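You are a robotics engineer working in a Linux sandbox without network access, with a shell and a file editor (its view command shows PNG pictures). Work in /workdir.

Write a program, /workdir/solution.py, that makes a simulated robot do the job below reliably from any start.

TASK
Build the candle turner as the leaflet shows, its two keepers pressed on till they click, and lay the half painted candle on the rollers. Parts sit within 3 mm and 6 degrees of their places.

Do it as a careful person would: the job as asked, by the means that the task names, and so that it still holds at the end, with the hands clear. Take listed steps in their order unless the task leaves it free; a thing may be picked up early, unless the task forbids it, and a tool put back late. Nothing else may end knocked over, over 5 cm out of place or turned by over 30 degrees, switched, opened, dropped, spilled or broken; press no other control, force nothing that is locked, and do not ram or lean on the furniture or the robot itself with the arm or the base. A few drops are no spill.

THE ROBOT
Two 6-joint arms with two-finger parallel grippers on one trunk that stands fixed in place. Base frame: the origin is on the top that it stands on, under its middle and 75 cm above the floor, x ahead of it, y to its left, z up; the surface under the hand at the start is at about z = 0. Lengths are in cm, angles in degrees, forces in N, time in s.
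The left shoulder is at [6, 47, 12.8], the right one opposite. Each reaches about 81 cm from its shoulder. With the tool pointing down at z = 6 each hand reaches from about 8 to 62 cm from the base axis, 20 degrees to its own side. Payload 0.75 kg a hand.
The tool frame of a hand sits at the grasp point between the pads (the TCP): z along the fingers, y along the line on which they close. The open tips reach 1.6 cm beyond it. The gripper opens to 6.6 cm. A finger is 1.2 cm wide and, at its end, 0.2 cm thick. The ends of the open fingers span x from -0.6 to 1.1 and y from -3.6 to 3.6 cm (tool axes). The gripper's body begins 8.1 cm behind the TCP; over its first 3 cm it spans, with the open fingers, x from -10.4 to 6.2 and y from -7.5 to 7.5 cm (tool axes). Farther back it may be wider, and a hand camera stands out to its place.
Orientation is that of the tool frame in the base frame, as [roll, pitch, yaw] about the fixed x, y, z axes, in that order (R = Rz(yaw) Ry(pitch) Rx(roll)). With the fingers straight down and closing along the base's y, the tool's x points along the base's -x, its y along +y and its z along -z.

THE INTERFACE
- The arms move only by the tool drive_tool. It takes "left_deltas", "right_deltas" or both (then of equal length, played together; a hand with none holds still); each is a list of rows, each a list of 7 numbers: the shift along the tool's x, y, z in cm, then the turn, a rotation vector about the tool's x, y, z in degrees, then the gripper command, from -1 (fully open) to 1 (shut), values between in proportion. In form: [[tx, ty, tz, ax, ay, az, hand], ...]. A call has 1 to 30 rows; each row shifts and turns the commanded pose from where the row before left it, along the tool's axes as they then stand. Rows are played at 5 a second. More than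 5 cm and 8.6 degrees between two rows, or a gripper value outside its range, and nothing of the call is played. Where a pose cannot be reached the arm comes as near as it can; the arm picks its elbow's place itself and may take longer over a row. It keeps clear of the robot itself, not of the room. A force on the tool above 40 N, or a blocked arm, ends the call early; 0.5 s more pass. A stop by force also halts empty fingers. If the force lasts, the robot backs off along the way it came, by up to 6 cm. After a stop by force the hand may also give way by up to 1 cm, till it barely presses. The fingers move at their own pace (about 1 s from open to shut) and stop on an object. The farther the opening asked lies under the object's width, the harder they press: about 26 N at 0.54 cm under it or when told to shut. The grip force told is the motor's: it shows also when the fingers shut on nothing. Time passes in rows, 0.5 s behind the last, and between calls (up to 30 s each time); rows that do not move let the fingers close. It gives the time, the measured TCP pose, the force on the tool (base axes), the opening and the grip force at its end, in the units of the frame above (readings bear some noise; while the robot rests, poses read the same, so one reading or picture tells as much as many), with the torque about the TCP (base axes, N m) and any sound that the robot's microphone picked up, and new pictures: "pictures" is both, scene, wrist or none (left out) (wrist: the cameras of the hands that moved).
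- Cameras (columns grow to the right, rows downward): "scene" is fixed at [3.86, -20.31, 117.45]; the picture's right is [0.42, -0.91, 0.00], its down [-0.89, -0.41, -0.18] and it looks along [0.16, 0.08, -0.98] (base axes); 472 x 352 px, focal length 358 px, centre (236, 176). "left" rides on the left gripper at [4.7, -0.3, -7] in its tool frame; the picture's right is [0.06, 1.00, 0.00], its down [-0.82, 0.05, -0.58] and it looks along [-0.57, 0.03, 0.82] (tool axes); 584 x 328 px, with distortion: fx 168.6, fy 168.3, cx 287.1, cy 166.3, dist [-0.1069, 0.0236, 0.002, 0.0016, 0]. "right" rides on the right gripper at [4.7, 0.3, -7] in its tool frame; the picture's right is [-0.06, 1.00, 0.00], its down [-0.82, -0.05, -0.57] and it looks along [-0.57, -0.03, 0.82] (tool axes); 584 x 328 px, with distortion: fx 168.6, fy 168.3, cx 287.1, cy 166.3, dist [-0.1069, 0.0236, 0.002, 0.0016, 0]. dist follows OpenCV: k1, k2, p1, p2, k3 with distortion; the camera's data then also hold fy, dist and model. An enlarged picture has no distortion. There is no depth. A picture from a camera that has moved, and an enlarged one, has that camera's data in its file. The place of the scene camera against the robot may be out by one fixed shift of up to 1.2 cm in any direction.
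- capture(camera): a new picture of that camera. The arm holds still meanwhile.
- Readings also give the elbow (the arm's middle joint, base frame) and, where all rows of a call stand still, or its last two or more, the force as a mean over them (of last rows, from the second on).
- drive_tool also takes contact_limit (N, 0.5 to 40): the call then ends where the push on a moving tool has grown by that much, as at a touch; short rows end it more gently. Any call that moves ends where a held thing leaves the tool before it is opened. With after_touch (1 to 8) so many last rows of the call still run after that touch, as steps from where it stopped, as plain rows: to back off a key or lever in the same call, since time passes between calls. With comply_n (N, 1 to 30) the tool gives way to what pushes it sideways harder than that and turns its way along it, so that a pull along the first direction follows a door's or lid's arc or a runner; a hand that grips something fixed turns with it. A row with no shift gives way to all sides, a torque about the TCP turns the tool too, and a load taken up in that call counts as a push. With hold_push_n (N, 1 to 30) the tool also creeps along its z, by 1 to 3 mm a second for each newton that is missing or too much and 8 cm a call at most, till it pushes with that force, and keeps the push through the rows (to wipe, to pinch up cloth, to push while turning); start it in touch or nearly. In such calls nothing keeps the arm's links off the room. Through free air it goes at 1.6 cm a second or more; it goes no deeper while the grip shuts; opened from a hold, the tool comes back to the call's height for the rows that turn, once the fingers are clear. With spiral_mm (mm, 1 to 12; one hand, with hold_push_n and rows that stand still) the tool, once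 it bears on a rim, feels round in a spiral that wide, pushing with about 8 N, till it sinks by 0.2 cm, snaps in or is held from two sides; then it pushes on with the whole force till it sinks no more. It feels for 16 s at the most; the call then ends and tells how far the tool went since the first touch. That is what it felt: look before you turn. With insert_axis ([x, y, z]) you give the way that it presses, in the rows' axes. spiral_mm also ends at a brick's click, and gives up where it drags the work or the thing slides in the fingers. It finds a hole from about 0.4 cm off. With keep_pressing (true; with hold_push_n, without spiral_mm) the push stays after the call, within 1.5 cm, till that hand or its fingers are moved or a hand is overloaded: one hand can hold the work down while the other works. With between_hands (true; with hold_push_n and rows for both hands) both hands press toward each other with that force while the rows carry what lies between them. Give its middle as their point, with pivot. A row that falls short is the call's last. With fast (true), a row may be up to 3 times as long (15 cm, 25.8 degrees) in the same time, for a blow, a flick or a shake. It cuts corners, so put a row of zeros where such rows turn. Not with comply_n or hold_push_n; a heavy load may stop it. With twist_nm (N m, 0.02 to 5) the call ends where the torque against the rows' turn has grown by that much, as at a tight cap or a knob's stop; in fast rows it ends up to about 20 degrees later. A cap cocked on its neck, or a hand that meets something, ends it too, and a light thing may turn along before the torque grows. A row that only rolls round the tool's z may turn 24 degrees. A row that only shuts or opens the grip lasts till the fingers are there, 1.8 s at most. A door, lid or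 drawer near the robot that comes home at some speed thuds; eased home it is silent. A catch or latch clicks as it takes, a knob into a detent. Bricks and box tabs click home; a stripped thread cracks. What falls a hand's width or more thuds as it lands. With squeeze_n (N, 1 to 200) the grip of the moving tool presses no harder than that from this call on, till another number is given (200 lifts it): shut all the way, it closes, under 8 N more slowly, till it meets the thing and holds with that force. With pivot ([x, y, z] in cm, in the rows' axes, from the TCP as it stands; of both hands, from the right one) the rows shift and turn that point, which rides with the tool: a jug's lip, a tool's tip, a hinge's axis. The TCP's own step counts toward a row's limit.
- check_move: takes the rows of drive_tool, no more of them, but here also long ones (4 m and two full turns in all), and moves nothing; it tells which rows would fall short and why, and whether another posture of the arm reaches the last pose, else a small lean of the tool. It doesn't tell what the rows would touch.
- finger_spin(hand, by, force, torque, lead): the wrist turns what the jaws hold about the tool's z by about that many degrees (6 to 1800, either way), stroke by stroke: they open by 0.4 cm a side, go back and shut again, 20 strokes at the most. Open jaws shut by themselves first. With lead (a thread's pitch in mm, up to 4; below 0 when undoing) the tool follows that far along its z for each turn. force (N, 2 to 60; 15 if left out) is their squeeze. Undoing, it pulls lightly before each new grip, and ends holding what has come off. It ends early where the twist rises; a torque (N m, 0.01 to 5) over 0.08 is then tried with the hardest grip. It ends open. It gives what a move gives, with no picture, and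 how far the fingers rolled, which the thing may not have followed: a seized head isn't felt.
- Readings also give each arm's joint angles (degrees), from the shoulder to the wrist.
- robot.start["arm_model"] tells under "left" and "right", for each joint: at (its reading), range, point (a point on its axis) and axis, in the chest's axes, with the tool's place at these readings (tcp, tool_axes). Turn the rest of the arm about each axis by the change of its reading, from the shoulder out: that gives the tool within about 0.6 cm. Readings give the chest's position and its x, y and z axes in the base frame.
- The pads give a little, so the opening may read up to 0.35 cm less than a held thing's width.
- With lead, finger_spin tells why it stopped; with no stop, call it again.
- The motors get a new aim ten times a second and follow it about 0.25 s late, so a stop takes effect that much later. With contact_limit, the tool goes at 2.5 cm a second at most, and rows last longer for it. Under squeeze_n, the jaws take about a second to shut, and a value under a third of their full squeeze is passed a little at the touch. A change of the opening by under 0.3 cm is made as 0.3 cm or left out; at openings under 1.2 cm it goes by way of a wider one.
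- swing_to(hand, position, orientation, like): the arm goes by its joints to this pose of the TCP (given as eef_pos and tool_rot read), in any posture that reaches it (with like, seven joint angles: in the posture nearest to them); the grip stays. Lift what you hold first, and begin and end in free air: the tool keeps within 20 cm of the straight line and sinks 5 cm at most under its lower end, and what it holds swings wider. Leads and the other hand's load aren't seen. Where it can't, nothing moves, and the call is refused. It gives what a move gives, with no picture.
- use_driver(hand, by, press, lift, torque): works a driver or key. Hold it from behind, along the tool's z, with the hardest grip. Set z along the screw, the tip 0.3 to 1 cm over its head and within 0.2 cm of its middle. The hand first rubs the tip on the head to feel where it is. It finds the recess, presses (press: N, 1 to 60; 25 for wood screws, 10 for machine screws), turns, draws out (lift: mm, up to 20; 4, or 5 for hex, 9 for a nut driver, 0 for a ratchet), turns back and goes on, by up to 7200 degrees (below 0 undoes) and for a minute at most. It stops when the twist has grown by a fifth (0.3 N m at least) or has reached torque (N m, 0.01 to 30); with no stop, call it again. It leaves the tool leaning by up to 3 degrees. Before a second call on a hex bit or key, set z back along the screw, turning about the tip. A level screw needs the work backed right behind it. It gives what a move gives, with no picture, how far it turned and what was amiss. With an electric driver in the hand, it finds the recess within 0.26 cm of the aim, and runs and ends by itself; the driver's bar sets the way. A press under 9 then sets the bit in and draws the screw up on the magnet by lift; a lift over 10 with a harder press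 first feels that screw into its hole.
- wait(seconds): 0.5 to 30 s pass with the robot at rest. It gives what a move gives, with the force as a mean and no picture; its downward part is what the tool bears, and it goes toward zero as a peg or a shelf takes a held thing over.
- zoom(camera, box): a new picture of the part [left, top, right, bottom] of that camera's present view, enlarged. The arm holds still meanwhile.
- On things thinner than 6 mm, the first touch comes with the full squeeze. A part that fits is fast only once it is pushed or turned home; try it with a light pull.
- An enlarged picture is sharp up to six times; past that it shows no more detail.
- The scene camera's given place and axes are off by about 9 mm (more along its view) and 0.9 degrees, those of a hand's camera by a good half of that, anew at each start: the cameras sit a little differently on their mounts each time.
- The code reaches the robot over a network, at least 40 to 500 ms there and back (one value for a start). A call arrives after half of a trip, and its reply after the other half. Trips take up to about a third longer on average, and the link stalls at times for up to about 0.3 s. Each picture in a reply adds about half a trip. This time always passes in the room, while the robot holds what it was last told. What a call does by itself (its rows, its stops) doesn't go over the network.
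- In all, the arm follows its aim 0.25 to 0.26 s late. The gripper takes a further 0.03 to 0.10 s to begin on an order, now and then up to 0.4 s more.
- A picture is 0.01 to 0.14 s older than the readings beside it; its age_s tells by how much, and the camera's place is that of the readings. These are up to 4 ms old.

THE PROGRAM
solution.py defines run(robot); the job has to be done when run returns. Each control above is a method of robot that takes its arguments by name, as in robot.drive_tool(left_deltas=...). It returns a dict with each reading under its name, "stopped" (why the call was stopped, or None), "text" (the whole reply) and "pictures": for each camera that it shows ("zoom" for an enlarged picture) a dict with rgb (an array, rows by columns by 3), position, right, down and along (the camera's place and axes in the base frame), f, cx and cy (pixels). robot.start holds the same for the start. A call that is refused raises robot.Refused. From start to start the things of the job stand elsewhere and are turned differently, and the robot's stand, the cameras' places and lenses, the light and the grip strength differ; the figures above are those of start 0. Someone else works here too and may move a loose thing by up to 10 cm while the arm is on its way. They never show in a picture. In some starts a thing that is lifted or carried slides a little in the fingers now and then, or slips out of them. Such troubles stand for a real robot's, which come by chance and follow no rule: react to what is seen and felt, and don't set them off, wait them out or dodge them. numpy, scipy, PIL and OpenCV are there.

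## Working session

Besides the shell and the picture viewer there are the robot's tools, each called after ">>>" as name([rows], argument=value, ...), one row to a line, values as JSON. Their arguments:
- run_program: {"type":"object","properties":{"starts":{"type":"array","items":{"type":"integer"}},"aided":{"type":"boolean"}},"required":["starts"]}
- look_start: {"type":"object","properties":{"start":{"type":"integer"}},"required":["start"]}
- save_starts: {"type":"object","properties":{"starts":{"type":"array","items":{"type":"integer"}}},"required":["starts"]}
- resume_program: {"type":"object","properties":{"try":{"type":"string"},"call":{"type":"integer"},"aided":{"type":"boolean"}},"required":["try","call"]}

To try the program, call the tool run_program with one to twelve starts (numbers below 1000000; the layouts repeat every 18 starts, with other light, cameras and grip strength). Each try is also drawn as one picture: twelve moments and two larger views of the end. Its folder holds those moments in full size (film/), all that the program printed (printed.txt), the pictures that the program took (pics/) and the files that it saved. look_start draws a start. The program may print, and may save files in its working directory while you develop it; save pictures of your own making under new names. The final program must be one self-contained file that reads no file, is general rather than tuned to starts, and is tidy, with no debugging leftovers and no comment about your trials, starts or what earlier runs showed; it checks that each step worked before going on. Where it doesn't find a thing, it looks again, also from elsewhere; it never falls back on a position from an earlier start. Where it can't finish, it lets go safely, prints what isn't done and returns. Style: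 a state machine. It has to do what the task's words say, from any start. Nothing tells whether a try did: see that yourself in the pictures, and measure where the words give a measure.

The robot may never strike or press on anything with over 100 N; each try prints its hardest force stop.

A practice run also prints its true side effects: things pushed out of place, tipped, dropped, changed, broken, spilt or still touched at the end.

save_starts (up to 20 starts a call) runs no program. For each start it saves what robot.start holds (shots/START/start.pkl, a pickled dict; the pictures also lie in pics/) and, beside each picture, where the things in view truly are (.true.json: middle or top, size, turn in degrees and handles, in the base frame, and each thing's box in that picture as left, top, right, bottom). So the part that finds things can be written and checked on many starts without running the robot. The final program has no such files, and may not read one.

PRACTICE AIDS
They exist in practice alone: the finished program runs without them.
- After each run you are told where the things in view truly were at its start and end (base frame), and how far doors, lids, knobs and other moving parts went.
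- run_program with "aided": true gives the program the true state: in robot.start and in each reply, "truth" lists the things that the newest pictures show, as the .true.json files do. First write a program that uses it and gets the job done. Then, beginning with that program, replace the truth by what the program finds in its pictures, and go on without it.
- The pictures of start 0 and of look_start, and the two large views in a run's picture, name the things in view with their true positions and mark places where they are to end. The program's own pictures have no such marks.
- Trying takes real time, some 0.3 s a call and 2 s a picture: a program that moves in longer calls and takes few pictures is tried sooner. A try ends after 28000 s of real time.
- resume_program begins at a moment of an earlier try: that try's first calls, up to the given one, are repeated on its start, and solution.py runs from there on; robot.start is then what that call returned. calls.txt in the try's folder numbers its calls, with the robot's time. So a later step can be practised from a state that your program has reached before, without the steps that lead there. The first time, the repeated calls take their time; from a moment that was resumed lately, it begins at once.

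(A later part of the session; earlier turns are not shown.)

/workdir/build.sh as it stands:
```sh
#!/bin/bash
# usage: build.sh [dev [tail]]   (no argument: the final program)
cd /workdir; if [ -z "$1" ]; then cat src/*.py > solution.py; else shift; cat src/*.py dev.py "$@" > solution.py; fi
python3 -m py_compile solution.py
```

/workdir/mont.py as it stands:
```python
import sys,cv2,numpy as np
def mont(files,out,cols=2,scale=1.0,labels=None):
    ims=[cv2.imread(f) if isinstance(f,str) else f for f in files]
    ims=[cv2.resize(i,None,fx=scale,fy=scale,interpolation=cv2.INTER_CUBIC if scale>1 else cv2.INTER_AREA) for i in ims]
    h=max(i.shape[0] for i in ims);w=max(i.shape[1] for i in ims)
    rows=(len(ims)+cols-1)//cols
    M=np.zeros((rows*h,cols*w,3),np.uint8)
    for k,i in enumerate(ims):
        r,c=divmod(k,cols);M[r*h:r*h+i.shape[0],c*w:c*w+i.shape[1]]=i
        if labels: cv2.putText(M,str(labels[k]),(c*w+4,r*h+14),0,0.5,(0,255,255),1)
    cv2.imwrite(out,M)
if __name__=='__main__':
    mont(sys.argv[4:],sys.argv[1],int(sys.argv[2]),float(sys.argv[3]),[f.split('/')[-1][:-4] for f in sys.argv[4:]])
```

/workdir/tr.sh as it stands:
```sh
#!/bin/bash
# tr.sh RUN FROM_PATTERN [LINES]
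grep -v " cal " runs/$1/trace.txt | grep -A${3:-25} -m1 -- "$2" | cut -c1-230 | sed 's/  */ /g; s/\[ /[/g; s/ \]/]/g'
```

```bash
cd /workdir && ./tr.sh 024_start74 "DROP left" 80 | grep -v "move "; echo ------; ./tr.sh 024_start79 "DROP right" 150 | grep -v "move "
```

```text
 72 122 DROP left post 0.25 [0.52 13.77 5.03] r[1. -0. -15.]
 73 124 grip w2.39 0.0
 74 126 grip w0.00 19.5
 74 126 == recover left post 
 75 128 grip w6.54 0.1
 76 130 == find left post 
 77 130 search end post 1.64 [0.18 14.73 2.07] r[7. 115. 111.] ERR [0.12 0.12 -0.02] z[-0. -0.1] tilt 88
 77 130 == choose left post 
 77 130 == prepare left post 
 77 130 == find left post 
 78 130 search end post 1.58 [0.19 14.7 2.07] r[6. 115. 112.] ERR [0.11 0.1 -0.02] z[-0. -0.1] tilt 88
 78 130 == choose left post 
 78 130 == prepare left post 
 78 130 == find left post 
 79 130 search end post 0.74 [-0.66 20.39 3.22] r[78. -63. 91.] ERR [-0.58 -0.75 1.34] z[-0.5 3.1] tilt 88
 79 130 == choose left post 
 79 130 == prepare left post 
 79 130 plan right [-0.66 20.39 3.22] r[78. -63. 91.] tilt 46 w1.4 open 3.2 [11. -1. 0.9] r[0. 0. 150.]
 79 130 == approach left post 
 82 150 refine 0.14 [-0.02 -0.01 0.26] [0.6 8.5 1.] [-0.76 20.36 3.7] r[85. -58. 85.] ERR [-0.6 -0.76 1.6] z[-0. 3.1] tilt 88
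 83 152 grip w6.57 0.1
 83 152 == find left post 
 84 152 search end post 0.00 None 
 91 160 search end post 1.48 [0.64 15.84 0.67] r[-3. 42. 157.] ERR [-0.32 -0.36 1.57] z[-0.9 3.6] tilt 88
 91 160 == choose left post 
 91 160 == prepare left post 
 91 160 plan right [0.64 15.84 0.67] r[-3. 42. 157.] tilt 23 w5.6 open 6.3 [11. -1. 0.9] r[0. 0. 90.]
 91 160 == approach left post 
 93 174 refine 0.61 [0.27 0.14 -1.35] [-51.9 12.1 -8.5] [0.12 14.39 1.89] r[6. 108. 119.] ERR [-0.05 -0.22 0.22] z[-0.2 0.4] tilt 88
 93 174 == prepare left post 
 93 174 == find left post 
 94 174 search end post 0.38 [-0.55 18.24 3.7] r[57. -75. 59.] ERR [-2.56 -2.99 1.65] z[-0. 3.2] tilt 88
101 184 search end post 1.50 [0.64 15.82 0.68] r[-3. 42. 157.] ERR [-0.32 -0.37 1.57] z[-0.9 3.6] tilt 88
101 184 == choose left post 
101 184 == prepare left post 
101 184 plan right [0.64 15.82 0.68] r[-3. 42. 157.] tilt 23 w5.6 open 6.3 [11. -1. 0.9] r[0. 0. 90.]
101 184 == approach left post 
103 199 refine 0.76 [0.32 0.37 -1.47] [-54.2 15.4 -7.3] [0.14 14.59 1.97] r[9. 112. 118.] ERR [-0. -0. 0.11] z[0. 0.] tilt 88
103 199 == prepare left post 
103 199 == find left post 
104 199 search end post 0.36 [-0.56 18.29 3.7] r[57. -76. 57.] ERR [-2.61 -2.93 1.6] z[-0. 3.1] tilt 88
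111 209 search end post 1.49 [0.64 15.82 0.7] r[-3. 42. 157.] ERR [-0.33 -0.38 1.6] z[-0.9 3.6] tilt 88
111 209 == choose left post 
111 209 == prepare left post 
111 209 plan right [0.64 15.82 0.7] r[-3. 42. 157.] tilt 23 w5.6 open 6.3 [11. -1. 0.9] r[0. 0. 90.]
111 209 == approach left post 
113 224 refine 0.63 [0.26 0.21 -1.35] [-51.8 13.9 -7.7] [0.09 14.44 1.93] r[7. 109. 120.] ERR [-0.07 -0.17 0.24] z[-0. 0.3] tilt 88
113 224 == prepare left post 
113 224 == find left post 
114 224 search end post 0.63 [-2.2 16.4 4.28] r[127. -1. 108.] ERR [0.05 -2.15 1.68] z[-0.4 3.7] tilt 88
114 224 == choose left post 
114 224 == prepare left post 
114 224 plan left [-2.2 16.4 4.28] r[127. -1. 108.] tilt 12 w1.4 open 3.2 [-14.72 4.99 3.7] r[91. -52. 91.]
114 224 == approach left post 
117 243 refine 0.48 [0.04 0.58 -0.87] [-24.7 -9.2 -5.] [-2.1 17.29 2.51] r[100. 14. 103.] ERR [0.09 -1.57 0.81] z[-1.1 2.5] tilt 88
117 243 == finish left post 
------
 30 40 DROP right post 0.5 [3.12 -15.77 6.26] r[-0. -0. 0.]
 31 42 grip w2.37 0.0
 32 44 grip w0.00 26.2
 32 44 == recover right post 
 33 46 grip w6.59 0.1
 34 47 == find right post 
 35 47 search end post 0.66 [1.8 -15.76 2.49] r[19. 106. 130.] ERR [0.29 -0.12 0.25] z[0.8 -0.5] tilt 67
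 35 47 == choose right post 
 35 47 == prepare right post 
 35 47 plan right [1.8 -15.76 2.49] r[19. 106. 130.] tilt 38 w5.6 open 6.6 [5. -28. 0.9] r[0. 0. 60.]
 35 47 == approach right post 
 37 53 refine 0.27 [-0.12 0.17 0.02] [0.1 0.6 -2.7] [1.52 -15.54 2.51] r[22. 105. 129.] ERR [0.17 0.05 0.27] z[0.8 -0.5] tilt 67
 38 54 grip w6.59 0.1
 38 54 == find right post 
 39 54 search end post 0.84 [5.36 -11.94 1.37] r[81. -41. -89.] ERR [-0.49 -0.03 -0.9] z[-1.3 -0.6] tilt 67
 39 54 == choose right post 
 39 54 == prepare right post 
 39 54 == find right post 
 40 54 search end post 0.63 [2.11 -15.41 3.08] r[18. 115. 124.] ERR [0.53 0.3 0.45] z[1.5 -0.7] tilt 67
 40 54 == choose right post 
 40 54 == prepare right post 
 40 54 plan right [2.11 -15.41 3.08] r[18. 115. 124.] tilt 38 w5.6 open 6.6 [5. -28. 0.9] r[0. 0. 60.]
 40 54 == approach right post 
 42 58 refine 0.33 [0.05 0.01 -0.35] [21.4 -7.5 1.7] [2.38 -15.08 1.43] r[10. 88. 144.] ERR [0.58 0.31 0.09] z[0. -0.2] tilt 67
 43 60 grip w6.59 0.0
 43 60 == find right post 
 44 60 search end post 0.78 [-0.45 -13.45 1.21] r[70. 52. 86.] ERR [0.42 -1.11 -0.94] z[-1. -1.1] tilt 67
 44 60 == choose right post 
 44 60 == prepare right post 
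 44 60 == find right post 
 45 60 search end post 0.52 [1.2 -11.45 4.28] r[104. -44. 95.] ERR [1.04 -1.58 1.11] z[0.2 2.1] tilt 67
 45 60 == choose right post 
 45 60 == prepare right post 
 45 60 plan right [1.2 -11.45 4.28] r[104. -44. 95.] tilt 45 w1.4 open 3.2 [5. -28. 0.9] r[0. 0. 150.]
 45 60 == approach right post 
 47 69 refine 0.14 [-0.42 0.5 0.13] [44.2 -19.4 -5.7] [0.74 -11.36 5.47] r[-108. 102. -99.] ERR [0.61 -1.08 1.24] z[0. 2.8] tilt 67
 48 70 grip w6.59 0.1
 48 70 == find right post 
 49 70 search end post 0.52 [2.77 -9.92 1.98] r[84. -10. 3.] ERR [-0.03 -0.95 -0.62] z[0.1 -1.4] tilt 67
 49 70 == choose right post 
 49 70 == prepare right post 
 49 70 plan right [2.77 -9.92 1.98] r[84. -10. 3.] tilt 38 w5.6 open 6.6 [5. -28. 0.9] r[-0. -0. -150.]
 49 70 == approach right post 
 52 79 refine 0.44 [0.07 0.21 0.39] [26.9 7.2 9.1] [2.36 -9.94 3.95] r[112. 2. 3.] ERR [0.04 -0.74 -0.24] z[0.2 -0.3] tilt 67
 52 79 == prepare right post 
 52 79 plan right [2.36 -9.94 3.95] r[112. 2. 3.] tilt 8 w5.6 open 6.6 [7.99 -26.28 1.6] r[81. -47. -47.]
 52 79 == approach right post 
 54 84 refine 0.32 [0.02 0.06 0.01] [2.2 0.4 0.4] [2.36 -9.93 4.08] r[114. 3. 3.] ERR [0.06 -0.68 -0.23] z[0.1 -0.2] tilt 67
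 55 85 grip w6.59 0.1
 55 85 == find right post 
 56 85 search end post 0.00 None 
 63 91 search end post 0.82 [4.8 -10.78 3.6] r[17. -88. 37.] ERR [-0.56 -0.3 0.82] z[-0.1 1.7] tilt 67
 63 91 == choose right post 
 63 91 == prepare right post 
 63 91 plan right [4.8 -10.78 3.6] r[17. -88. 37.] tilt 32 w1.4 open 3.2 [5. -28. 0.9] r[-0. -0. -90.]
 63 91 == approach right post 
 65 98 refine 0.20 [-0.23 -0.05 0.8] [4. -21.3 7.2] [4.13 -10.52 5.55] r[19. -110. 44.] ERR [-0.8 -0.35 1.63] z[0.2 3.3] tilt 67
 66 99 grip w6.59 0.1
 66 99 == find right post 
 67 99 search end post 0.77 [2.83 -13.81 3.7] r[-3. -90. -3.] ERR [-3.11 -1.15 0.8] z[0.1 1.5] tilt 67
 67 99 == choose right post 
 67 99 == prepare right post 
 67 99 plan right [2.83 -13.81 3.7] r[-3. -90. -3.] tilt 45 w1.4 open 3.2 [5. -28. 0.9] r[0. 0. -60.]
 67 99 == approach right post 
 69 104 refine 0.28 [-0.22 -0.31 0.02] [1.3 1.5 6.1] [2.62 -13.75 3.63] r[2. -88. 0.] ERR [-3.32 -1.46 0.83] z[0. 1.6] tilt 67
 70 105 grip w6.59 0.1
 70 105 == find right post 
 71 105 search end post 0.38 [0.34 -15.62 1.56] r[-5. 98. 151.] ERR [-2.33 -0.07 0.06] z[-0. -0.2] tilt 67
 78 110 search end post 0.55 [3.01 -14.68 1.39] r[-15. -11. -2.] ERR [-0.14 -1.37 1.75] z[-0.1 3.4] tilt 67
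 78 110 == choose right post 
 78 110 == prepare right post 
 78 110 plan right [3.01 -14.68 1.39] r[-15. -11. -2.] tilt 17 w1.4 open 3.2 seat
 78 110 == approach right post 
 80 117 refine 0.26 [-0.06 0.77 -1.5] [-46.1 10.5 -2.9] [2.36 -16.02 1.5] r[-61. -1. 1.] ERR [-0.2 -0.59 0.25] z[0.1 0.] tilt 67
 81 118 grip w6.59 0.1
 81 118 == find right post 
 82 118 search end post 0.66 [0.07 -14.58 4.75] r[-92. -42. -103.] ERR [-0.19 0.41 2.23] z[1.2 3.2] tilt 67
 82 118 == choose right post 
 82 118 == prepare right post 
 82 118 plan right [0.07 -14.58 4.75] r[-92. -42. -103.] tilt 30 w1.4 open 3.2 [5. -28. 0.9] r[0. 0. 120.]
 82 118 == approach right post 
 85 123 refine 0.38 [-0.71 0.19 -0.22] [11.6 -13.1 -12.1] [-0.91 -13.7 3.52] r[-80. -28. -124.] ERR [-0.89 0.6 2.01] z[0.1 3.6] tilt 67
 85 123 == prepare right post 
 85 123 plan right [-0.91 -13.7 3.52] r[-80. -28. -124.] tilt 30 w1.4 open 3.2 [5. -28. 0.9] r[0. 0. 150.]
 85 123 == approach right post 
 87 125 refine 0.21 [0.2 -0.41 0.24] [42.4 10.5 4.9] [-0.92 -13.04 3.19] r[-63. 17. -104.] ERR [-0.7 0.19 2.25] z[0.4 3.6] tilt 67
 88 126 grip w6.59 0.1
 88 126 == find right post 
 89 126 search end post 0.36 [0.05 -13.62 3.48] r[-82. -10. -113.] ERR [0.28 0.42 1.9] z[0. 3.5] tilt 67
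 96 131 search end post 0.44 [-1.48 -11.62 4.63] r[-76. 32. -109.] ERR [-0.78 0.99 3.02] z[1.6 4.1] tilt 67
 98 137 search end post 0.44 [-0.73 -13.68 3.65] r[100. -44. 107.] ERR [-0.71 -3.64 0.86] z[0. 1.7] tilt 67
100 140 search end post 0.23 [0.45 -7.5 5.35] r[59. -66. 68.] ERR [-2.45 1.5 2.94] z[1.8 4.] tilt 67
102 144 search end post 0.00 None 
105 153 mount True [0.66 0.69 0.91 0.91 0.92 0.9 0.91 0.62 0.63] [0.69 0.02 -0.29] [-0.2 0.3 0.]
112 160 search end post 0.00 None 
114 163 search end post 0.00 None 
114 163 == finish right post 
```

```bash
cd /workdir && python3 mont.py tmp/m.png 2 0.8 runs/024_start74/ov093_refine.jpg runs/024_start74/ov103_refine.jpg runs/024_start79/ov037_refine.jpg runs/024_start79/ov042_refine.jpg; cat src/d_vision.py
```

```text
# ----------------------------------------------------------------------------- pictures

SLACK = 2.0  # how much wider a colour may stray next to a line than on a plain face


def camera_pose(picture):
    u, _, vt = np.linalg.svd(np.c_[picture["right"], picture["down"], picture["along"]])
    return pose(picture["position"], u @ vt)


class View:
    """A picture without distortion; T is the camera's pose (x right, y down, z along).

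    The robot's limbs and a hand's load may hide things; they are kept in the camera's frame.
    The pose is `sure` once the kit has borne it out, and `astray` if the kit clearly doesn't.
    """

    def __init__(self, picture, T=None):
        rgb = np.asarray(picture["rgb"], np.uint8)
        self.f, self.c = picture["f"], np.array([picture["cx"], picture["cy"]]) - 0.5
        self.T = camera_pose(picture) if T is None else T
        if picture.get("dist") is not None:
            K = np.array([[self.f, 0, self.c[0]], [0, picture.get("fy", self.f), self.c[1]], [0, 0, 1]])
            rgb = cv2.undistort(rgb, K, np.array(picture["dist"], float), None,
                                np.array([[self.f, 0, self.c[0]], [0, self.f, self.c[1]], [0, 0, 1]]))
        self.rgb = rgb
        self.size = np.array(rgb.shape[1::-1])
        self.smooth = cv2.GaussianBlur(rgb.astype(np.float32), (0, 0), 0.8)
        self.cast, self.limbs, self.load = np.zeros(2), [], []
        self.sure = self.astray = False

    @property
    def eye(self):
        return self.T[:3, 3]

    @property
    def riders(self):
        return [Body(b.shape, self.T @ b.T) for b in self.limbs + self.load]

    def project(self, points):
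        p = (np.atleast_2d(points) - self.eye) @ self.T[:3, :3]
        z = np.maximum(p[:, 2], 1e-3)
        return self.c + self.f * p[:, :2] / z[:, None], p[:, 2]

    def rays(self, pixels):
        d = np.c_[(np.atleast_2d(pixels) - self.c) / self.f, np.ones(len(np.atleast_2d(pixels)))]
        return (d / np.linalg.norm(d, axis=1)[:, None]) @ self.T[:3, :3].T

    def on_level(self, pixels, z):
        d = self.rays(pixels)
        return self.eye + d * ((z - self.eye[2]) / np.minimum(d[:, 2], -1e-3))[:, None]

    def shows(self, pixels, margin=0):
        return ((pixels >= margin) & (pixels <= self.size - 1 - margin)).all(-1)

    def colours(self, pixels):
        flat = pixels.reshape(-1, 2).astype(np.float32)
        pad = -len(flat) % 512
        grid = np.r_[flat, np.zeros((pad, 2), np.float32)].reshape(-1, 512, 2)
        out = cv2.remap(self.smooth, grid, None, cv2.INTER_LINEAR, borderMode=cv2.BORDER_REPLICATE)
        return out.reshape(-1, 3)[:len(flat)].reshape(*pixels.shape[:-1], 3)

    def likeness(self, tone, material, slack=1.0):
        """From 0 to 1: how well tones suit materials."""
        usual = RAMP[material, (tone[..., 0] * 100).astype(int)]
        hue = ((tone[..., 1:] - self.cast - usual[..., 1:]) ** 2).sum(-1) / SPREAD[material] ** 2
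        return (1 + (hue + usual[..., 0] ** 2) / (6 * slack ** 2)) ** -3.0


class Outline:
    """Points on the lines that some bodies should show in a view, and what lies on both sides."""

    def __init__(self, view, targets, others=(), spacing=5.0, limit=900):
        self.view = view
        bodies = list(targets) + [b for b in others if not any(b is t for t in targets)] + view.riders
        a, b, owner = [], [], []
        for i, body in enumerate(targets):
            eye = apply(inv(body.T), view.eye)
            for s in body.shape.solids:
                if s.lines:
                    start, end = s.edges(eye)
                    a.append(apply(body.T, start))
                    b.append(apply(body.T, end))
                    owner.append(np.tile([i, s.radii is not None], (len(start), 1)))
        a, b, owner = np.concatenate(a), np.concatenate(b), np.concatenate(owner)
        length = np.linalg.norm(b - a, axis=1)
        way = (b - a) / (length[:, None] + 1e-9)
        nearest = a + way * np.clip(((view.eye - a) * way).sum(1), 0, length)[:, None]
        pixels = length * view.f / np.maximum(np.linalg.norm(nearest - view.eye, axis=1), 3)
        count = np.floor(np.minimum(pixels / spacing, 150) + np.arange(len(a)) * 0.618 % 1).astype(int)
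        line = np.repeat(np.arange(len(a)), count)
        part = (np.arange(len(line)) - np.repeat(np.cumsum(count) - count, count) + 0.5) / count[line]
        points = a[line] + (b - a)[line] * part[:, None]
        uv, z = view.project(points)
        along = view.project(points + 0.02 * way[line])[0] - uv
        stretch = np.linalg.norm(along, axis=1)
        k = np.flatnonzero((z > 2) & view.shows(uv, 3) & (stretch > 0.002 * view.f / np.maximum(z, 1)))
        k = k[np.linspace(0, len(k) - 1, min(len(k), 4 * limit)).astype(int)]
        points, uv, line = points[k], uv[k], line[k]
        across = along[k][:, ::-1] * [1, -1] / stretch[k, None]
        far = np.linalg.norm(points - view.eye, axis=1)
        n = len(k)
        rays = view.rays(np.r_[uv - 1.6 * across, uv + 1.6 * across])
        rays, depth, which, material, normal, hollow = (
            v.reshape(2, n, *v.shape[1:]) for v in (rays, *trace(bodies, view.eye, rays)))
        slack = 0.08 + 7 * far / view.f
        step = np.abs(np.minimum(depth[0], 1e3) - np.minimum(depth[1], 1e3)) > 2 * slack
        own, curved = which == owner[line, 0], owner[line, 1] == 1
        slack = slack / np.where(own & curved, np.clip(2 * np.abs((normal * rays).sum(-1)), 0.3, 1), 1)
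        mine = own & (np.abs(depth - far) < slack)
        crease = (normal[0] * normal[1]).sum(1) < 0.75
        differ = material[0] != material[1]
        k = np.flatnonzero(mine.any(0) & (depth > far - slack).all(0) & (differ | step | crease))
        k = k[np.linspace(0, len(k) - 1, min(len(k), limit)).astype(int)]
        self.points, self.uv, self.across = points[k], uv[k], across[k]
        self.material, self.line = material[:, k], line[k]
        light = 0.55 * np.maximum(normal[:, k, 2], 0) - 0.45 * hollow[:, k]
        self.shade = light[1] - light[0]
        self.plain = ~differ[k]

    def __len__(self):
        return len(self.points)

    def strength(self, before, after, slope):
        """How well a change from the tones before to those after passes for each point's line."""
        m = self.material.reshape(2, -1, *[1] * (before.ndim - 2))
        change = after - before
        fit = np.sqrt(self.view.likeness(before, m[0], SLACK) * self.view.likeness(after, m[1], SLACK))
        known = (m[0] > 0) & (m[1] > 0)
        expected = (TONE[m[1]] - TONE[m[0]]) * [0.5, 1, 1]
        expected[..., 0] += 0.5 * self.shade.reshape(m[0].shape)
        change = change * [0.5, 1, 1]
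        size = np.linalg.norm(expected, axis=-1)
        agree = (change * expected).sum(-1) / (np.linalg.norm(change, axis=-1) * size + 1e-6)
        sure = known * np.clip(size / 0.2, 0, 1)
        return fit * (1 - sure * 0.85 * np.clip(0.6 - agree, 0, 1)) * slope / (slope + 0.035)

    def candidates(self, reach):
        """Pixels (n, 4, 2) on each point's normal where its line may be, and their weights."""
        t = np.arange(-reach - 3, reach + 4.0)
        line = self.uv[:, None] + t[:, None] * self.across[:, None]
        side = self.across[:, None, ::-1] * [1.5, -1.5]
        rgb = sum(self.view.colours(line + k * side) for k in (-1, 0, 1)) / 3
        tone = tones(rgb)
        level = np.linalg.norm(rgb[:, 2:] - rgb[:, :-2], axis=-1)[:, 1:-1]
        slope = np.linalg.norm((tone[:, 4:-2] - tone[:, 2:-4]) * [0.7, 1, 1], axis=-1) / 2
        left, middle, right = level[:, :-2], level[:, 1:-1], level[:, 2:]
        peak = (middle >= left) & (middle > right) & self.view.shows(line[:, 3:-3], 2)
        weight = self.strength(tone[:, :-6] * 0.5 + tone[:, 1:-5] * 0.5,
                               tone[:, 6:] * 0.5 + tone[:, 5:-1] * 0.5, slope) * peak
        at = t[3:-3] + np.clip(0.5 * (left - right) / np.minimum(left - 2 * middle + right, -1e-6), -0.5, 0.5)
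        best = np.argsort(-weight, axis=1)[:, :4]
        at, weight = np.take_along_axis(at, best, 1), np.take_along_axis(weight, best, 1)
        return self.uv[:, None] + at[..., None] * self.across[:, None], weight

    def best_shift(self, reach):
        """The shift in pixels, within reach, that lays the outline best on the picture."""
        step = max(1.0, reach / 14)
        g = np.arange(-reach, reach + step / 2, step)
        shifts = np.stack(np.meshgrid(g, g), -1).reshape(-1, 2)
        at = self.uv[:, None] + shifts
        w = self.across[:, None] * max(2.0, 0.9 * step)
        before, after = tones(self.view.colours(at - w)), tones(self.view.colours(at + w))
        slope = np.linalg.norm((after - before) * [0.7, 1, 1], axis=-1) / 6
        score = (self.strength(before, after, slope) * self.view.shows(at)).mean(0)
        return shifts[np.argmax(score * (1 - 0.1 * (shifts ** 2).sum(1) / reach ** 2))]


def pixel_grid(view, step):
    u, v = np.meshgrid(np.arange(step / 2, view.size[0], step), np.arange(step / 2, view.size[1], step))
    return np.c_[u.ravel(), v.ravel()], u.shape


def rough_move(view, bodies, doubt):
    """The move about the eye that lays the bodies' blue and wooden faces best on the picture."""
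    rays = view.rays(pixel_grid(view, 14)[0])
    depth, _, material, _, _ = trace(bodies, view.eye, rays)
    blue = material == MATERIAL["mat"]
    k = blue | np.isin(material, [MATERIAL["wood"], MATERIAL["table"]])
    points, sign = rays[k] * depth[k, None], 2.0 * blue[k] - 1
    tone = tones(view.smooth)
    vote = view.likeness(tone, MATERIAL["mat"], SLACK) - view.likeness(tone, MATERIAL["wood"], SLACK)
    vote = np.pad(cv2.GaussianBlur(vote, (0, 0), 3), 1)
    dice, mean, spread = np.random.default_rng(0), np.zeros(6), 3 * doubt
    for count in (1500, 500, 400, 400, 400, 400, 400):
        moves = dice.multivariate_normal(mean, spread, count)
        moved = points @ Rotation.from_rotvec(moves[:, 3:]).as_matrix().transpose(0, 2, 1) + moves[:, None, :3]
        pixels = view.project(moved.reshape(-1, 3) + view.eye)[0]
        u, v = np.clip(pixels + 1.5, 0, view.size + 1).astype(int).T
        votes = vote[v, u].reshape(count, -1)
        score = votes @ sign / (np.abs(votes).sum(1) + 0.05 * len(sign) + 1)
        best = moves[np.argsort(-score + 0.002 * (moves @ np.linalg.inv(doubt) * moves).sum(1))[:40]]
        mean, spread = best.mean(0), 1.3 * np.cov(best.T)
    return mean


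class Fit:
    """The outcome of matching: the move, its covariance, and the share of lines found."""

    def __init__(self, move, covariance, found, count):
        self.move, self.covariance, self.found, self.count = move, covariance, found, count
        self.merit = found


def prefer(fits, margin):
    """The best of the fits, where each has to beat those before it by a margin."""
    best = fits[0]
    for fit in fits[1:]:
        if fit.merit > best.merit + margin:
            best = fit
    return best


def match(views, targets, others, doubt, pivot, cameras=False, reach=(14, 7, 4), guess=None):
    """Finds the rigid move about pivot that lays the targets' lines on the pictures.

    doubt is the move's covariance, or its six standard deviations. Nothing is changed:
    with `cameras`, the views are thought to be off, and the inverse of the move corrects them.
    """
    doubt = np.asarray(doubt, float)
    prior = np.linalg.inv(np.diag(doubt ** 2) if doubt.ndim == 1 else doubt)
    state = np.zeros(6) if guess is None else guess
    for r in reach:
        move = nudged(np.eye(4), state, pivot)
        moved = [Body(b.shape, move @ b.T) for b in targets]
        rest = [Body(b.shape, move @ b.T) if cameras else b for b in others if not any(b is t for t in targets)]
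        lines = [o for o in (Outline(v, moved, rest) for v in views) if len(o) > 3]
        if not lines:
            return Fit(move, np.linalg.inv(prior), 0.0, 0)
        if r > 20:
            seen = [(o, o.uv[:, None] + o.best_shift(r), np.full((len(o), 1), 0.3))
                    for o in (Outline(o.view, moved, rest, limit=160) for o in lines)]
        else:
            seen = [(o, *o.candidates(r)) for o in lines]
        start = [apply(inv(move), o.points) for o, _, _ in seen]
        for width in np.geomspace(0.6 * r, max(1.0, 0.2 * r), 6) * (3 if r > 20 else 1):
            move = nudged(np.eye(4), state, pivot)
            H, g, found, total, count = prior.copy(), -prior @ state, 0.0, 0.0, 0.0
            for (o, pixels, weight), points in zip(seen, start):
                view, points = o.view, apply(move, points)
                uv, z = view.project(points)
                miss = ((pixels - uv[:, None]) * o.across[:, None]).sum(-1)
                weight = weight / (1 + (miss / width) ** 2) ** 2
                k, best = np.arange(len(uv)), weight.argmax(1)
                miss, weight = miss[k, best], weight[k, best]
                pull = np.c_[o.across, -((uv - view.c) * o.across).sum(1) / view.f] * (view.f / z)[:, None]
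                pull = pull @ view.T[:3, :3].T
                J = np.c_[pull, np.cross(points - pivot - state[:3], pull)]
                crowd = 1 + np.bincount(o.line)[o.line] / 6
                w = np.minimum(2 * weight, 1) / crowd / (0.5 + (0.02 * view.f / z) ** 2)
                H += J.T @ (J * w[:, None])
                g += J.T @ (w * miss)
                clear = np.where(o.plain, 0.4, 1.0)
                share = clear / crowd ** 0.75
                found += (share * np.minimum(weight / 0.15, 1) * (np.abs(miss) < 1.5 + 0.05 * view.f / z)).sum()
                total, count = total + share.sum(), count + clear.sum()
            state = state + np.linalg.solve(H, g)
    return Fit(nudged(np.eye(4), state, pivot), np.linalg.inv(H), found / total, count)
```

View /workdir/tmp/m.png

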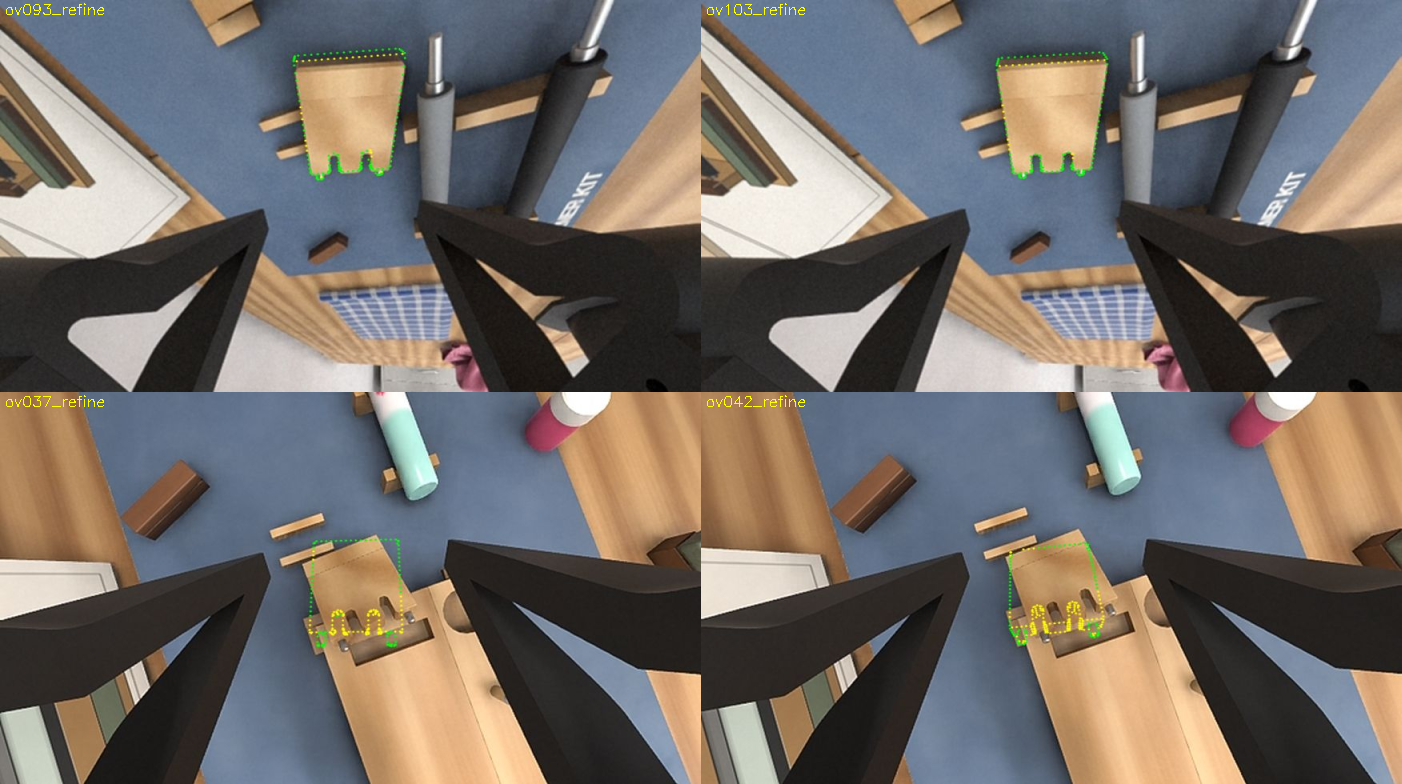

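```bash
cd /workdir && ./build.sh dev && cat src/f_arm.py
```

```text
# ----------------------------------------------------------------------------- an arm

# By how much each joint trails its aim: through friction, friction under load, and the load itself.
FRICTION = np.array([0.15, 0.08, 0.44, 0.13, 0.2, 0.18]) * RAD
LOAD_FRICTION = np.array([0.0, 0.6, 0.0, 0.0, 0.0, 0.0]) * RAD
DROOP = np.array([0.0, 0.94, 0.47, 0.45, 0.45, 0.0]) * RAD
GIVE = np.array([1.3, 0.22, 0.25, 4.0, 1.5, 4.0]) * RAD  # and how far it gives to one N m


class Arm:
    """One arm. Its poses are true ones in the kit's frame, unless they are called read or aim.

    What lies between the readings and the truth (the camera's mount, the joints' offsets and
    sag, the stand's place) is learnt from pictures with a Kalman filter.
    """

    def __init__(self, robot, side):
        self.robot, self.side = robot, side
        start = robot.start
        self.links = Linkage(start["arm_model"][side], np.array(start["chest position"]))
        self.clicks = 0
        self.note(start)
        self.frame = start["pictures"][side]
        self.given_mount = inv(self.read) @ camera_pose(self.frame)
        self.mount, self.stand = self.given_mount.copy(), np.eye(4)
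        self.offset, self.sag = np.zeros(6), np.zeros(6)
        self.doubt = np.diag(np.r_[[0.6] * 3, [0.5 * RAD] * 3, np.array([1, 1, 1, 3, 3, 3]) * RAD,
                                   1.3, 1.3, 0.3, np.array([0.3, 0.3, 0.7, 0.01, 0.4, 0.4, 0.6, 0.6, 0.01]) * RAD] ** 2)
        self.drift = np.diag(np.r_[[0] * 6, [0.03 * RAD] * 6, [0.015] * 3, [0] * 9] ** 2)
        self.aim, self.synced = self.read.copy(), False
        self.heading, self.bias = np.zeros(6), np.zeros((2, 6))
        self.jaw, self.barred = OPEN, []
        self.cast = np.zeros(2)
        self.park = tool_pose((26, 52 if side == "left" else -52, 25), 0)

    def note(self, reply):
        s = self.side
        R = Rotation.from_euler("xyz", reply[s + "_tool_rot"], degrees=True).as_matrix()
        self.read = pose(reply[s + "_eef_pos"], R)
        self.opening, self.force = reply[s + "_gripper_width"], np.array(reply[s + "_contact_force"])
        self.clicks += any(word in reply["text"].partition("heard:")[2] for word in ("snap", "click"))
        return reply

    # ---- from readings to the truth and back

    def load(self, q):
        """The weight that each joint bears, in proportion."""
        T, axes, points = self.links.chain(q)
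        hand = (points[4] + T[:3, 3]) / 2
        lever = hand - points
        lever[1:3] += 0.7 * ((points[2] + points[4]) / 2 - points[1:3])
        return (np.cross(lever, -EZ) * axes).sum(1) / [1, 60, 40, 10, 10, 10]

    def true(self, q):
        return self.stand @ self.links.tool(q + self.offset + self.sag * self.load(q))

    def joints_for(self, T):
        q = self.links.joints(inv(self.stand) @ T) - self.offset
        return q - self.sag * self.load(q)

    def margin(self, T):
        return self.links.margin(inv(self.stand) @ T)

    @property
    def q(self):
        return self.links.joints(self.read)

    @property
    def tool(self):
        return self.true(self.q)

    @property
    def shoulder(self):
        return apply(self.stand, self.links.shoulder)

    def limbs(self):
        """Rough bodies for the upper arm, the forearm and the hand."""
        T, _, points = self.links.chain(self.q)
        ends = apply(self.stand, [*points[1:4], T[:3, 3]])
        return [Body(Shape(rod("unknown", 2, (-3, np.linalg.norm(b - a)), 5, lines=False)),
                     pose(a, Rotation.align_vectors([b - a], [EZ])[0].as_matrix())) for a, b in zip(ends, ends[1:])]

    def sensitivity(self):
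        """How the camera's pose changes with each thing that is learnt."""
        q, T = self.q, self.tool
        eye, R = apply(T, self.mount[:3, 3]), T[:3, :3]
        _, axes, points = self.links.chain(q + self.offset)
        axes, points = axes @ self.stand[:3, :3].T, apply(self.stand, points)
        joints = np.r_[np.cross(axes, eye - points).T, axes.T]
        stand = np.eye(6)
        stand[:3, 3:] = np.cross(np.eye(3), eye - self.shoulder).T
        return np.c_[np.kron(np.eye(2), R), joints, stand, joints * self.load(q)]

    def learn(self, J, spread, correction, covariance):
        gain = self.doubt @ J.T @ np.linalg.inv(spread)
        step = gain @ correction
        self.doubt = self.doubt - gain @ (spread - covariance) @ gain.T + self.drift
        self.mount = nudged(self.mount, step[:6], self.mount[:3, 3])
        self.offset, self.sag = self.offset + step[6:12], self.sag + step[18:]
        self.stand = nudged(self.stand, step[12:18], self.shoulder)

    # ---- pictures

    def picture(self, zoom=1.0, at=None):
        """A picture, enlarged round the point `at`."""
        p = self.frame
        size = np.array(p["rgb"].shape[1::-1], float)
        middle = size / 2
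        if at is not None:
            d = apply(inv(self.tool @ self.mount), at)
            xy = np.clip(d[:2] / max(d[2], 1.0), -1.5, 1.5)
            middle = [p["cx"], p["cy"]] + p["f"] * xy * (1 - 0.08 * min(xy @ xy, 2))
        half = size / zoom / 2
        middle = np.clip(middle, half, size - half)
        box = [int(round(v)) for v in (*(middle - half), *(middle + half))]
        picture = self.robot.zoom(camera=self.side, box=box)["pictures"]["zoom"]
        self.read = camera_pose(picture) @ inv(self.given_mount)
        view = View(picture, self.tool @ self.mount)
        view.cast, view.limbs = self.cast, [Body(finger_shape(self.opening), inv(self.mount))]
        return view

    def find_mount(self):
        """Learns from the open fingers' outline how the camera sits on the hand; true if that is clear."""
        view = self.picture(1.6, self.tool[:3, 3])
        fingers, view.limbs = view.riders, []
        J = self.sensitivity() * (np.arange(len(self.doubt)) < 6)
        spread = J @ self.doubt @ J.T + np.diag([0.01] * 3 + [0.03 * RAD] * 3) ** 2
        fits = [match([view], fingers, [Body(BACKDROP, self.tool)], spread, view.eye, True, (60, 14, 8, 4),
                      guess=np.r_[depth * view.T[:3, 2], 0, 0, 0]) for depth in np.arange(-1.5, 2.6, 0.5)]
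        fit = max(fits, key=lambda f: f.found)
        if fit.found > 0.8:
            self.learn(J, spread, gap(inv(fit.move) @ view.T, view.T), fit.covariance)
        return fit.found > 0.8

    def calibrate(self, view, targets, others):
        """Matches bodies whose places are known. If they show, corrects the view and learns from it."""
        J = self.sensitivity()
        spread = J @ self.doubt @ J.T + np.diag([0.035] * 3 + [0.1 * RAD] * 3) ** 2
        sigma = np.sqrt(np.diag(spread))
        pixels = 2.5 * view.f * (sigma[3:].max() + sigma[:3].max() / 15)
        reach = [r for r in (50, 24, 14) if r < 2 * pixels] + [8, 4]
        fit = match([view], targets, others, spread, view.eye, True, reach)
        if fit.found < 0.62:
            guess = rough_move(view, others, spread + np.diag([0.2] * 3 + [0.6 * RAD] * 3) ** 2)
            again = match([view], targets, others, spread, view.eye, True, (14, 8, 4), guess)
            fit = prefer([fit, again], 0.05)
        view.sure, view.astray = fit.found > 0.5 and fit.count > 25, fit.found < 0.45 and fit.count > 80
        if view.sure:
            T = inv(fit.move) @ view.T
            self.learn(J, spread, gap(T, view.T), fit.covariance)
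            view.T = T

    def move_frame(self, T):
        """Goes over to a kit's frame that has been found anew; T leads there from the old one."""
        self.stand = T @ self.stand
        self.doubt[12:18, 12:18] += np.diag([0.3, 0.3, 0, 0, 0, 0.3 * RAD]) ** 2

    # ---- moves

    def within_reach(self, T):
        """The pose, drawn toward the shoulder as far as it takes to keep the elbow well bent."""
        inward = unit((self.shoulder - T[:3, 3]) * [1, 1, 0])
        while self.joints_for(T)[2] < self.links.crank + 24 * RAD and (self.shoulder - T[:3, 3]) @ inward > 30:
            T = shifted(T, 0.2 * inward)
        return T

    def reaches(self, T):
        """Whether the tool can get down to a pose. Near the robot's own body that has to be asked."""
        room = STAND.distance(apply(inv(self.stand) @ T, PALM)).min()
        if room < 3.5 or any(angle(T, B) < 12 and np.linalg.norm(gap(T, B)[:3]) < 2 for B in self.barred):
            return False
        if room > 9:
            return True
        above = shifted(T, 12 * EZ)
        path = self.route(self.tool, above, 10)[-20:] + self.route(above, T, 8)
        path += [self.joints_for(shifted(T, 0.7 * d)) for d in (EX, EY, -EX, -EY, -EZ)]
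        poses = [self.aim] + [self.links.tool(q) for q in path]
        rows = [row(A, B, -1.0) for A, B in zip(poses, poses[1:])]
        try:
            return "fall short" not in self.robot.check_move(**{self.side + "_deltas": rows})["text"]
        except self.robot.Refused:
            return False

    def drive(self, poses, **options):
        """Plays rows that take the aim through the poses (given as read)."""
        hand = float(np.clip(1 - 2 * self.jaw / OPEN, -1, 1))
        rows = []
        for T in poses:
            d = gap(T, self.aim)
            n = int(max(np.linalg.norm(d[:3]) / 4.8, np.linalg.norm(d[3:]) / RAD / 8.3)) + 1
            start = self.aim
            for i in range(n):
                goal = blend(start, T, (i + 1) / n)
                rows.append(row(self.aim, goal, hand))
                self.aim = goal
        for i in range(0, len(rows), 30):
            reply = self.note(self.robot.drive_tool(**{self.side + "_deltas": rows[i:i + 30]}, **options))
            if reply["stopped"]:
                break
        astray = np.abs(self.links.joints(self.aim) - self.q).max() > 7 * RAD
        if reply["stopped"] or "hold_push_n" in options or astray:
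            self.aim, self.synced = self.links.tool(self.q + self.lag(self.q, 0)), False
        return reply

    def lag(self, q, heading):
        """How far the joints rest behind their aim after moving in the given directions."""
        share, load = (1 + heading) / 2, self.load(q)
        friction = (FRICTION + LOAD_FRICTION * np.abs(load)) * heading
        return friction - DROOP * load + (1 - share) * self.bias[0] + share * self.bias[1]

    def sync(self):
        """Gives the arm an absolute aim, since a stop leaves the present one in doubt."""
        T = self.links.tool(self.q + self.lag(self.q, 0))
        angles = Rotation.from_matrix(T[:3, :3]).as_euler("xyz", degrees=True)
        try:
            self.note(self.robot.swing_to(hand=self.side, position=T[:3, 3].tolist(), orientation=angles.tolist()))
        except self.robot.Refused:
            return
        self.aim, self.synced, self.heading, self.bias = T, True, np.zeros(6), np.zeros((2, 6))

    def follow(self, path, free=True, **options):
        """Takes the joints along a path of readings, making up for their friction.

        What a move through free air falls short by is added to the next one.
        """
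        last = self.q
        far = np.abs(path[-1] - last).max() > 8 * RAD
        self.bias *= 0.3 if far else 1.0
        aims = []
        for q in path:
            self.heading = np.clip(self.heading + (q - last) / (0.04 * RAD), -1, 1)
            aims.append(self.links.tool(q + self.lag(q, self.heading)))
            last = q
        reply = self.drive(aims, **options)
        if free and not reply["stopped"]:
            short = np.clip(last - self.q, -0.6 * RAD, 0.6 * RAD) * (0.4 if far else 0.7)
            self.bias += short * np.array([self.heading < -0.9, self.heading > 0.9])
            self.bias = np.clip(self.bias, -0.8 * RAD, 0.8 * RAD)
        return reply

    def route(self, start, goal, pace):
        """Readings from one pose to another: straight if it is near, else round by the joints."""
        q0, q1 = self.joints_for(start), self.joints_for(goal)
        d = gap(goal, start)
        near = np.linalg.norm(d[:3]) < 16 and np.linalg.norm(d[3:]) < 20 * RAD
        length = max(np.linalg.norm(d[:3]), np.linalg.norm(d[3:]) / RAD / 2, np.abs(q1 - q0).max() / RAD / 2.5)
        n = int(length / pace * 1.2) + 1 + (length > pace)
        t = np.arange(1, n + 1) / n
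        t = t - 0.12 * np.sin(2 * np.pi * t) * (np.abs(t - 0.5) * 2) ** 0.5
        if near:
            return [self.joints_for(blend(start, goal, s)) for s in t]
        poses = [self.true(q0 + (q1 - q0) * s) for s in t]
        for T, s in zip(poses, t):
            T[2, 3] = max(T[2, 3], start[2, 3] + d[2] * s)
        return [self.joints_for(T) for T in poses]

    def move(self, *goals, pace=3.0, **options):
        path, start = [], self.tool
        for goal in goals:
            path += self.route(start, goal, pace)
            start = goal
        return self.follow(path, **options)

    def push(self, goal, force):
        """Pushes straight down at a pose, making up for the way that the joints give."""
        q = self.joints_for(goal)
        T, axes, points = self.links.chain(q)
        give = GIVE * (np.cross(axes, apply(T, TIP) - points) @ (-force * EZ)) / 100
        return self.follow([q + share * give for share in (0.75, 1, 1, 1)], free=False)

    def grip(self, opening, rows=2, **options):
        self.jaw = min(opening, OPEN)
        return self.drive([self.aim] * rows, **options)


def row(start, goal, hand):
    step = inv(start) @ goal
    return [*map(float, step[:3, 3]), *map(float, rotvec(step) / RAD), hand]


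def tool_pose(p, yaw=0.0, lean=0.0):
    """Fingers down, turned by yaw about the vertical; the tips lean ahead by `lean`."""
    return pose(p, turn(EZ, yaw) @ np.diag([-1.0, 1.0, -1.0]) @ turn(EY, -lean))
```

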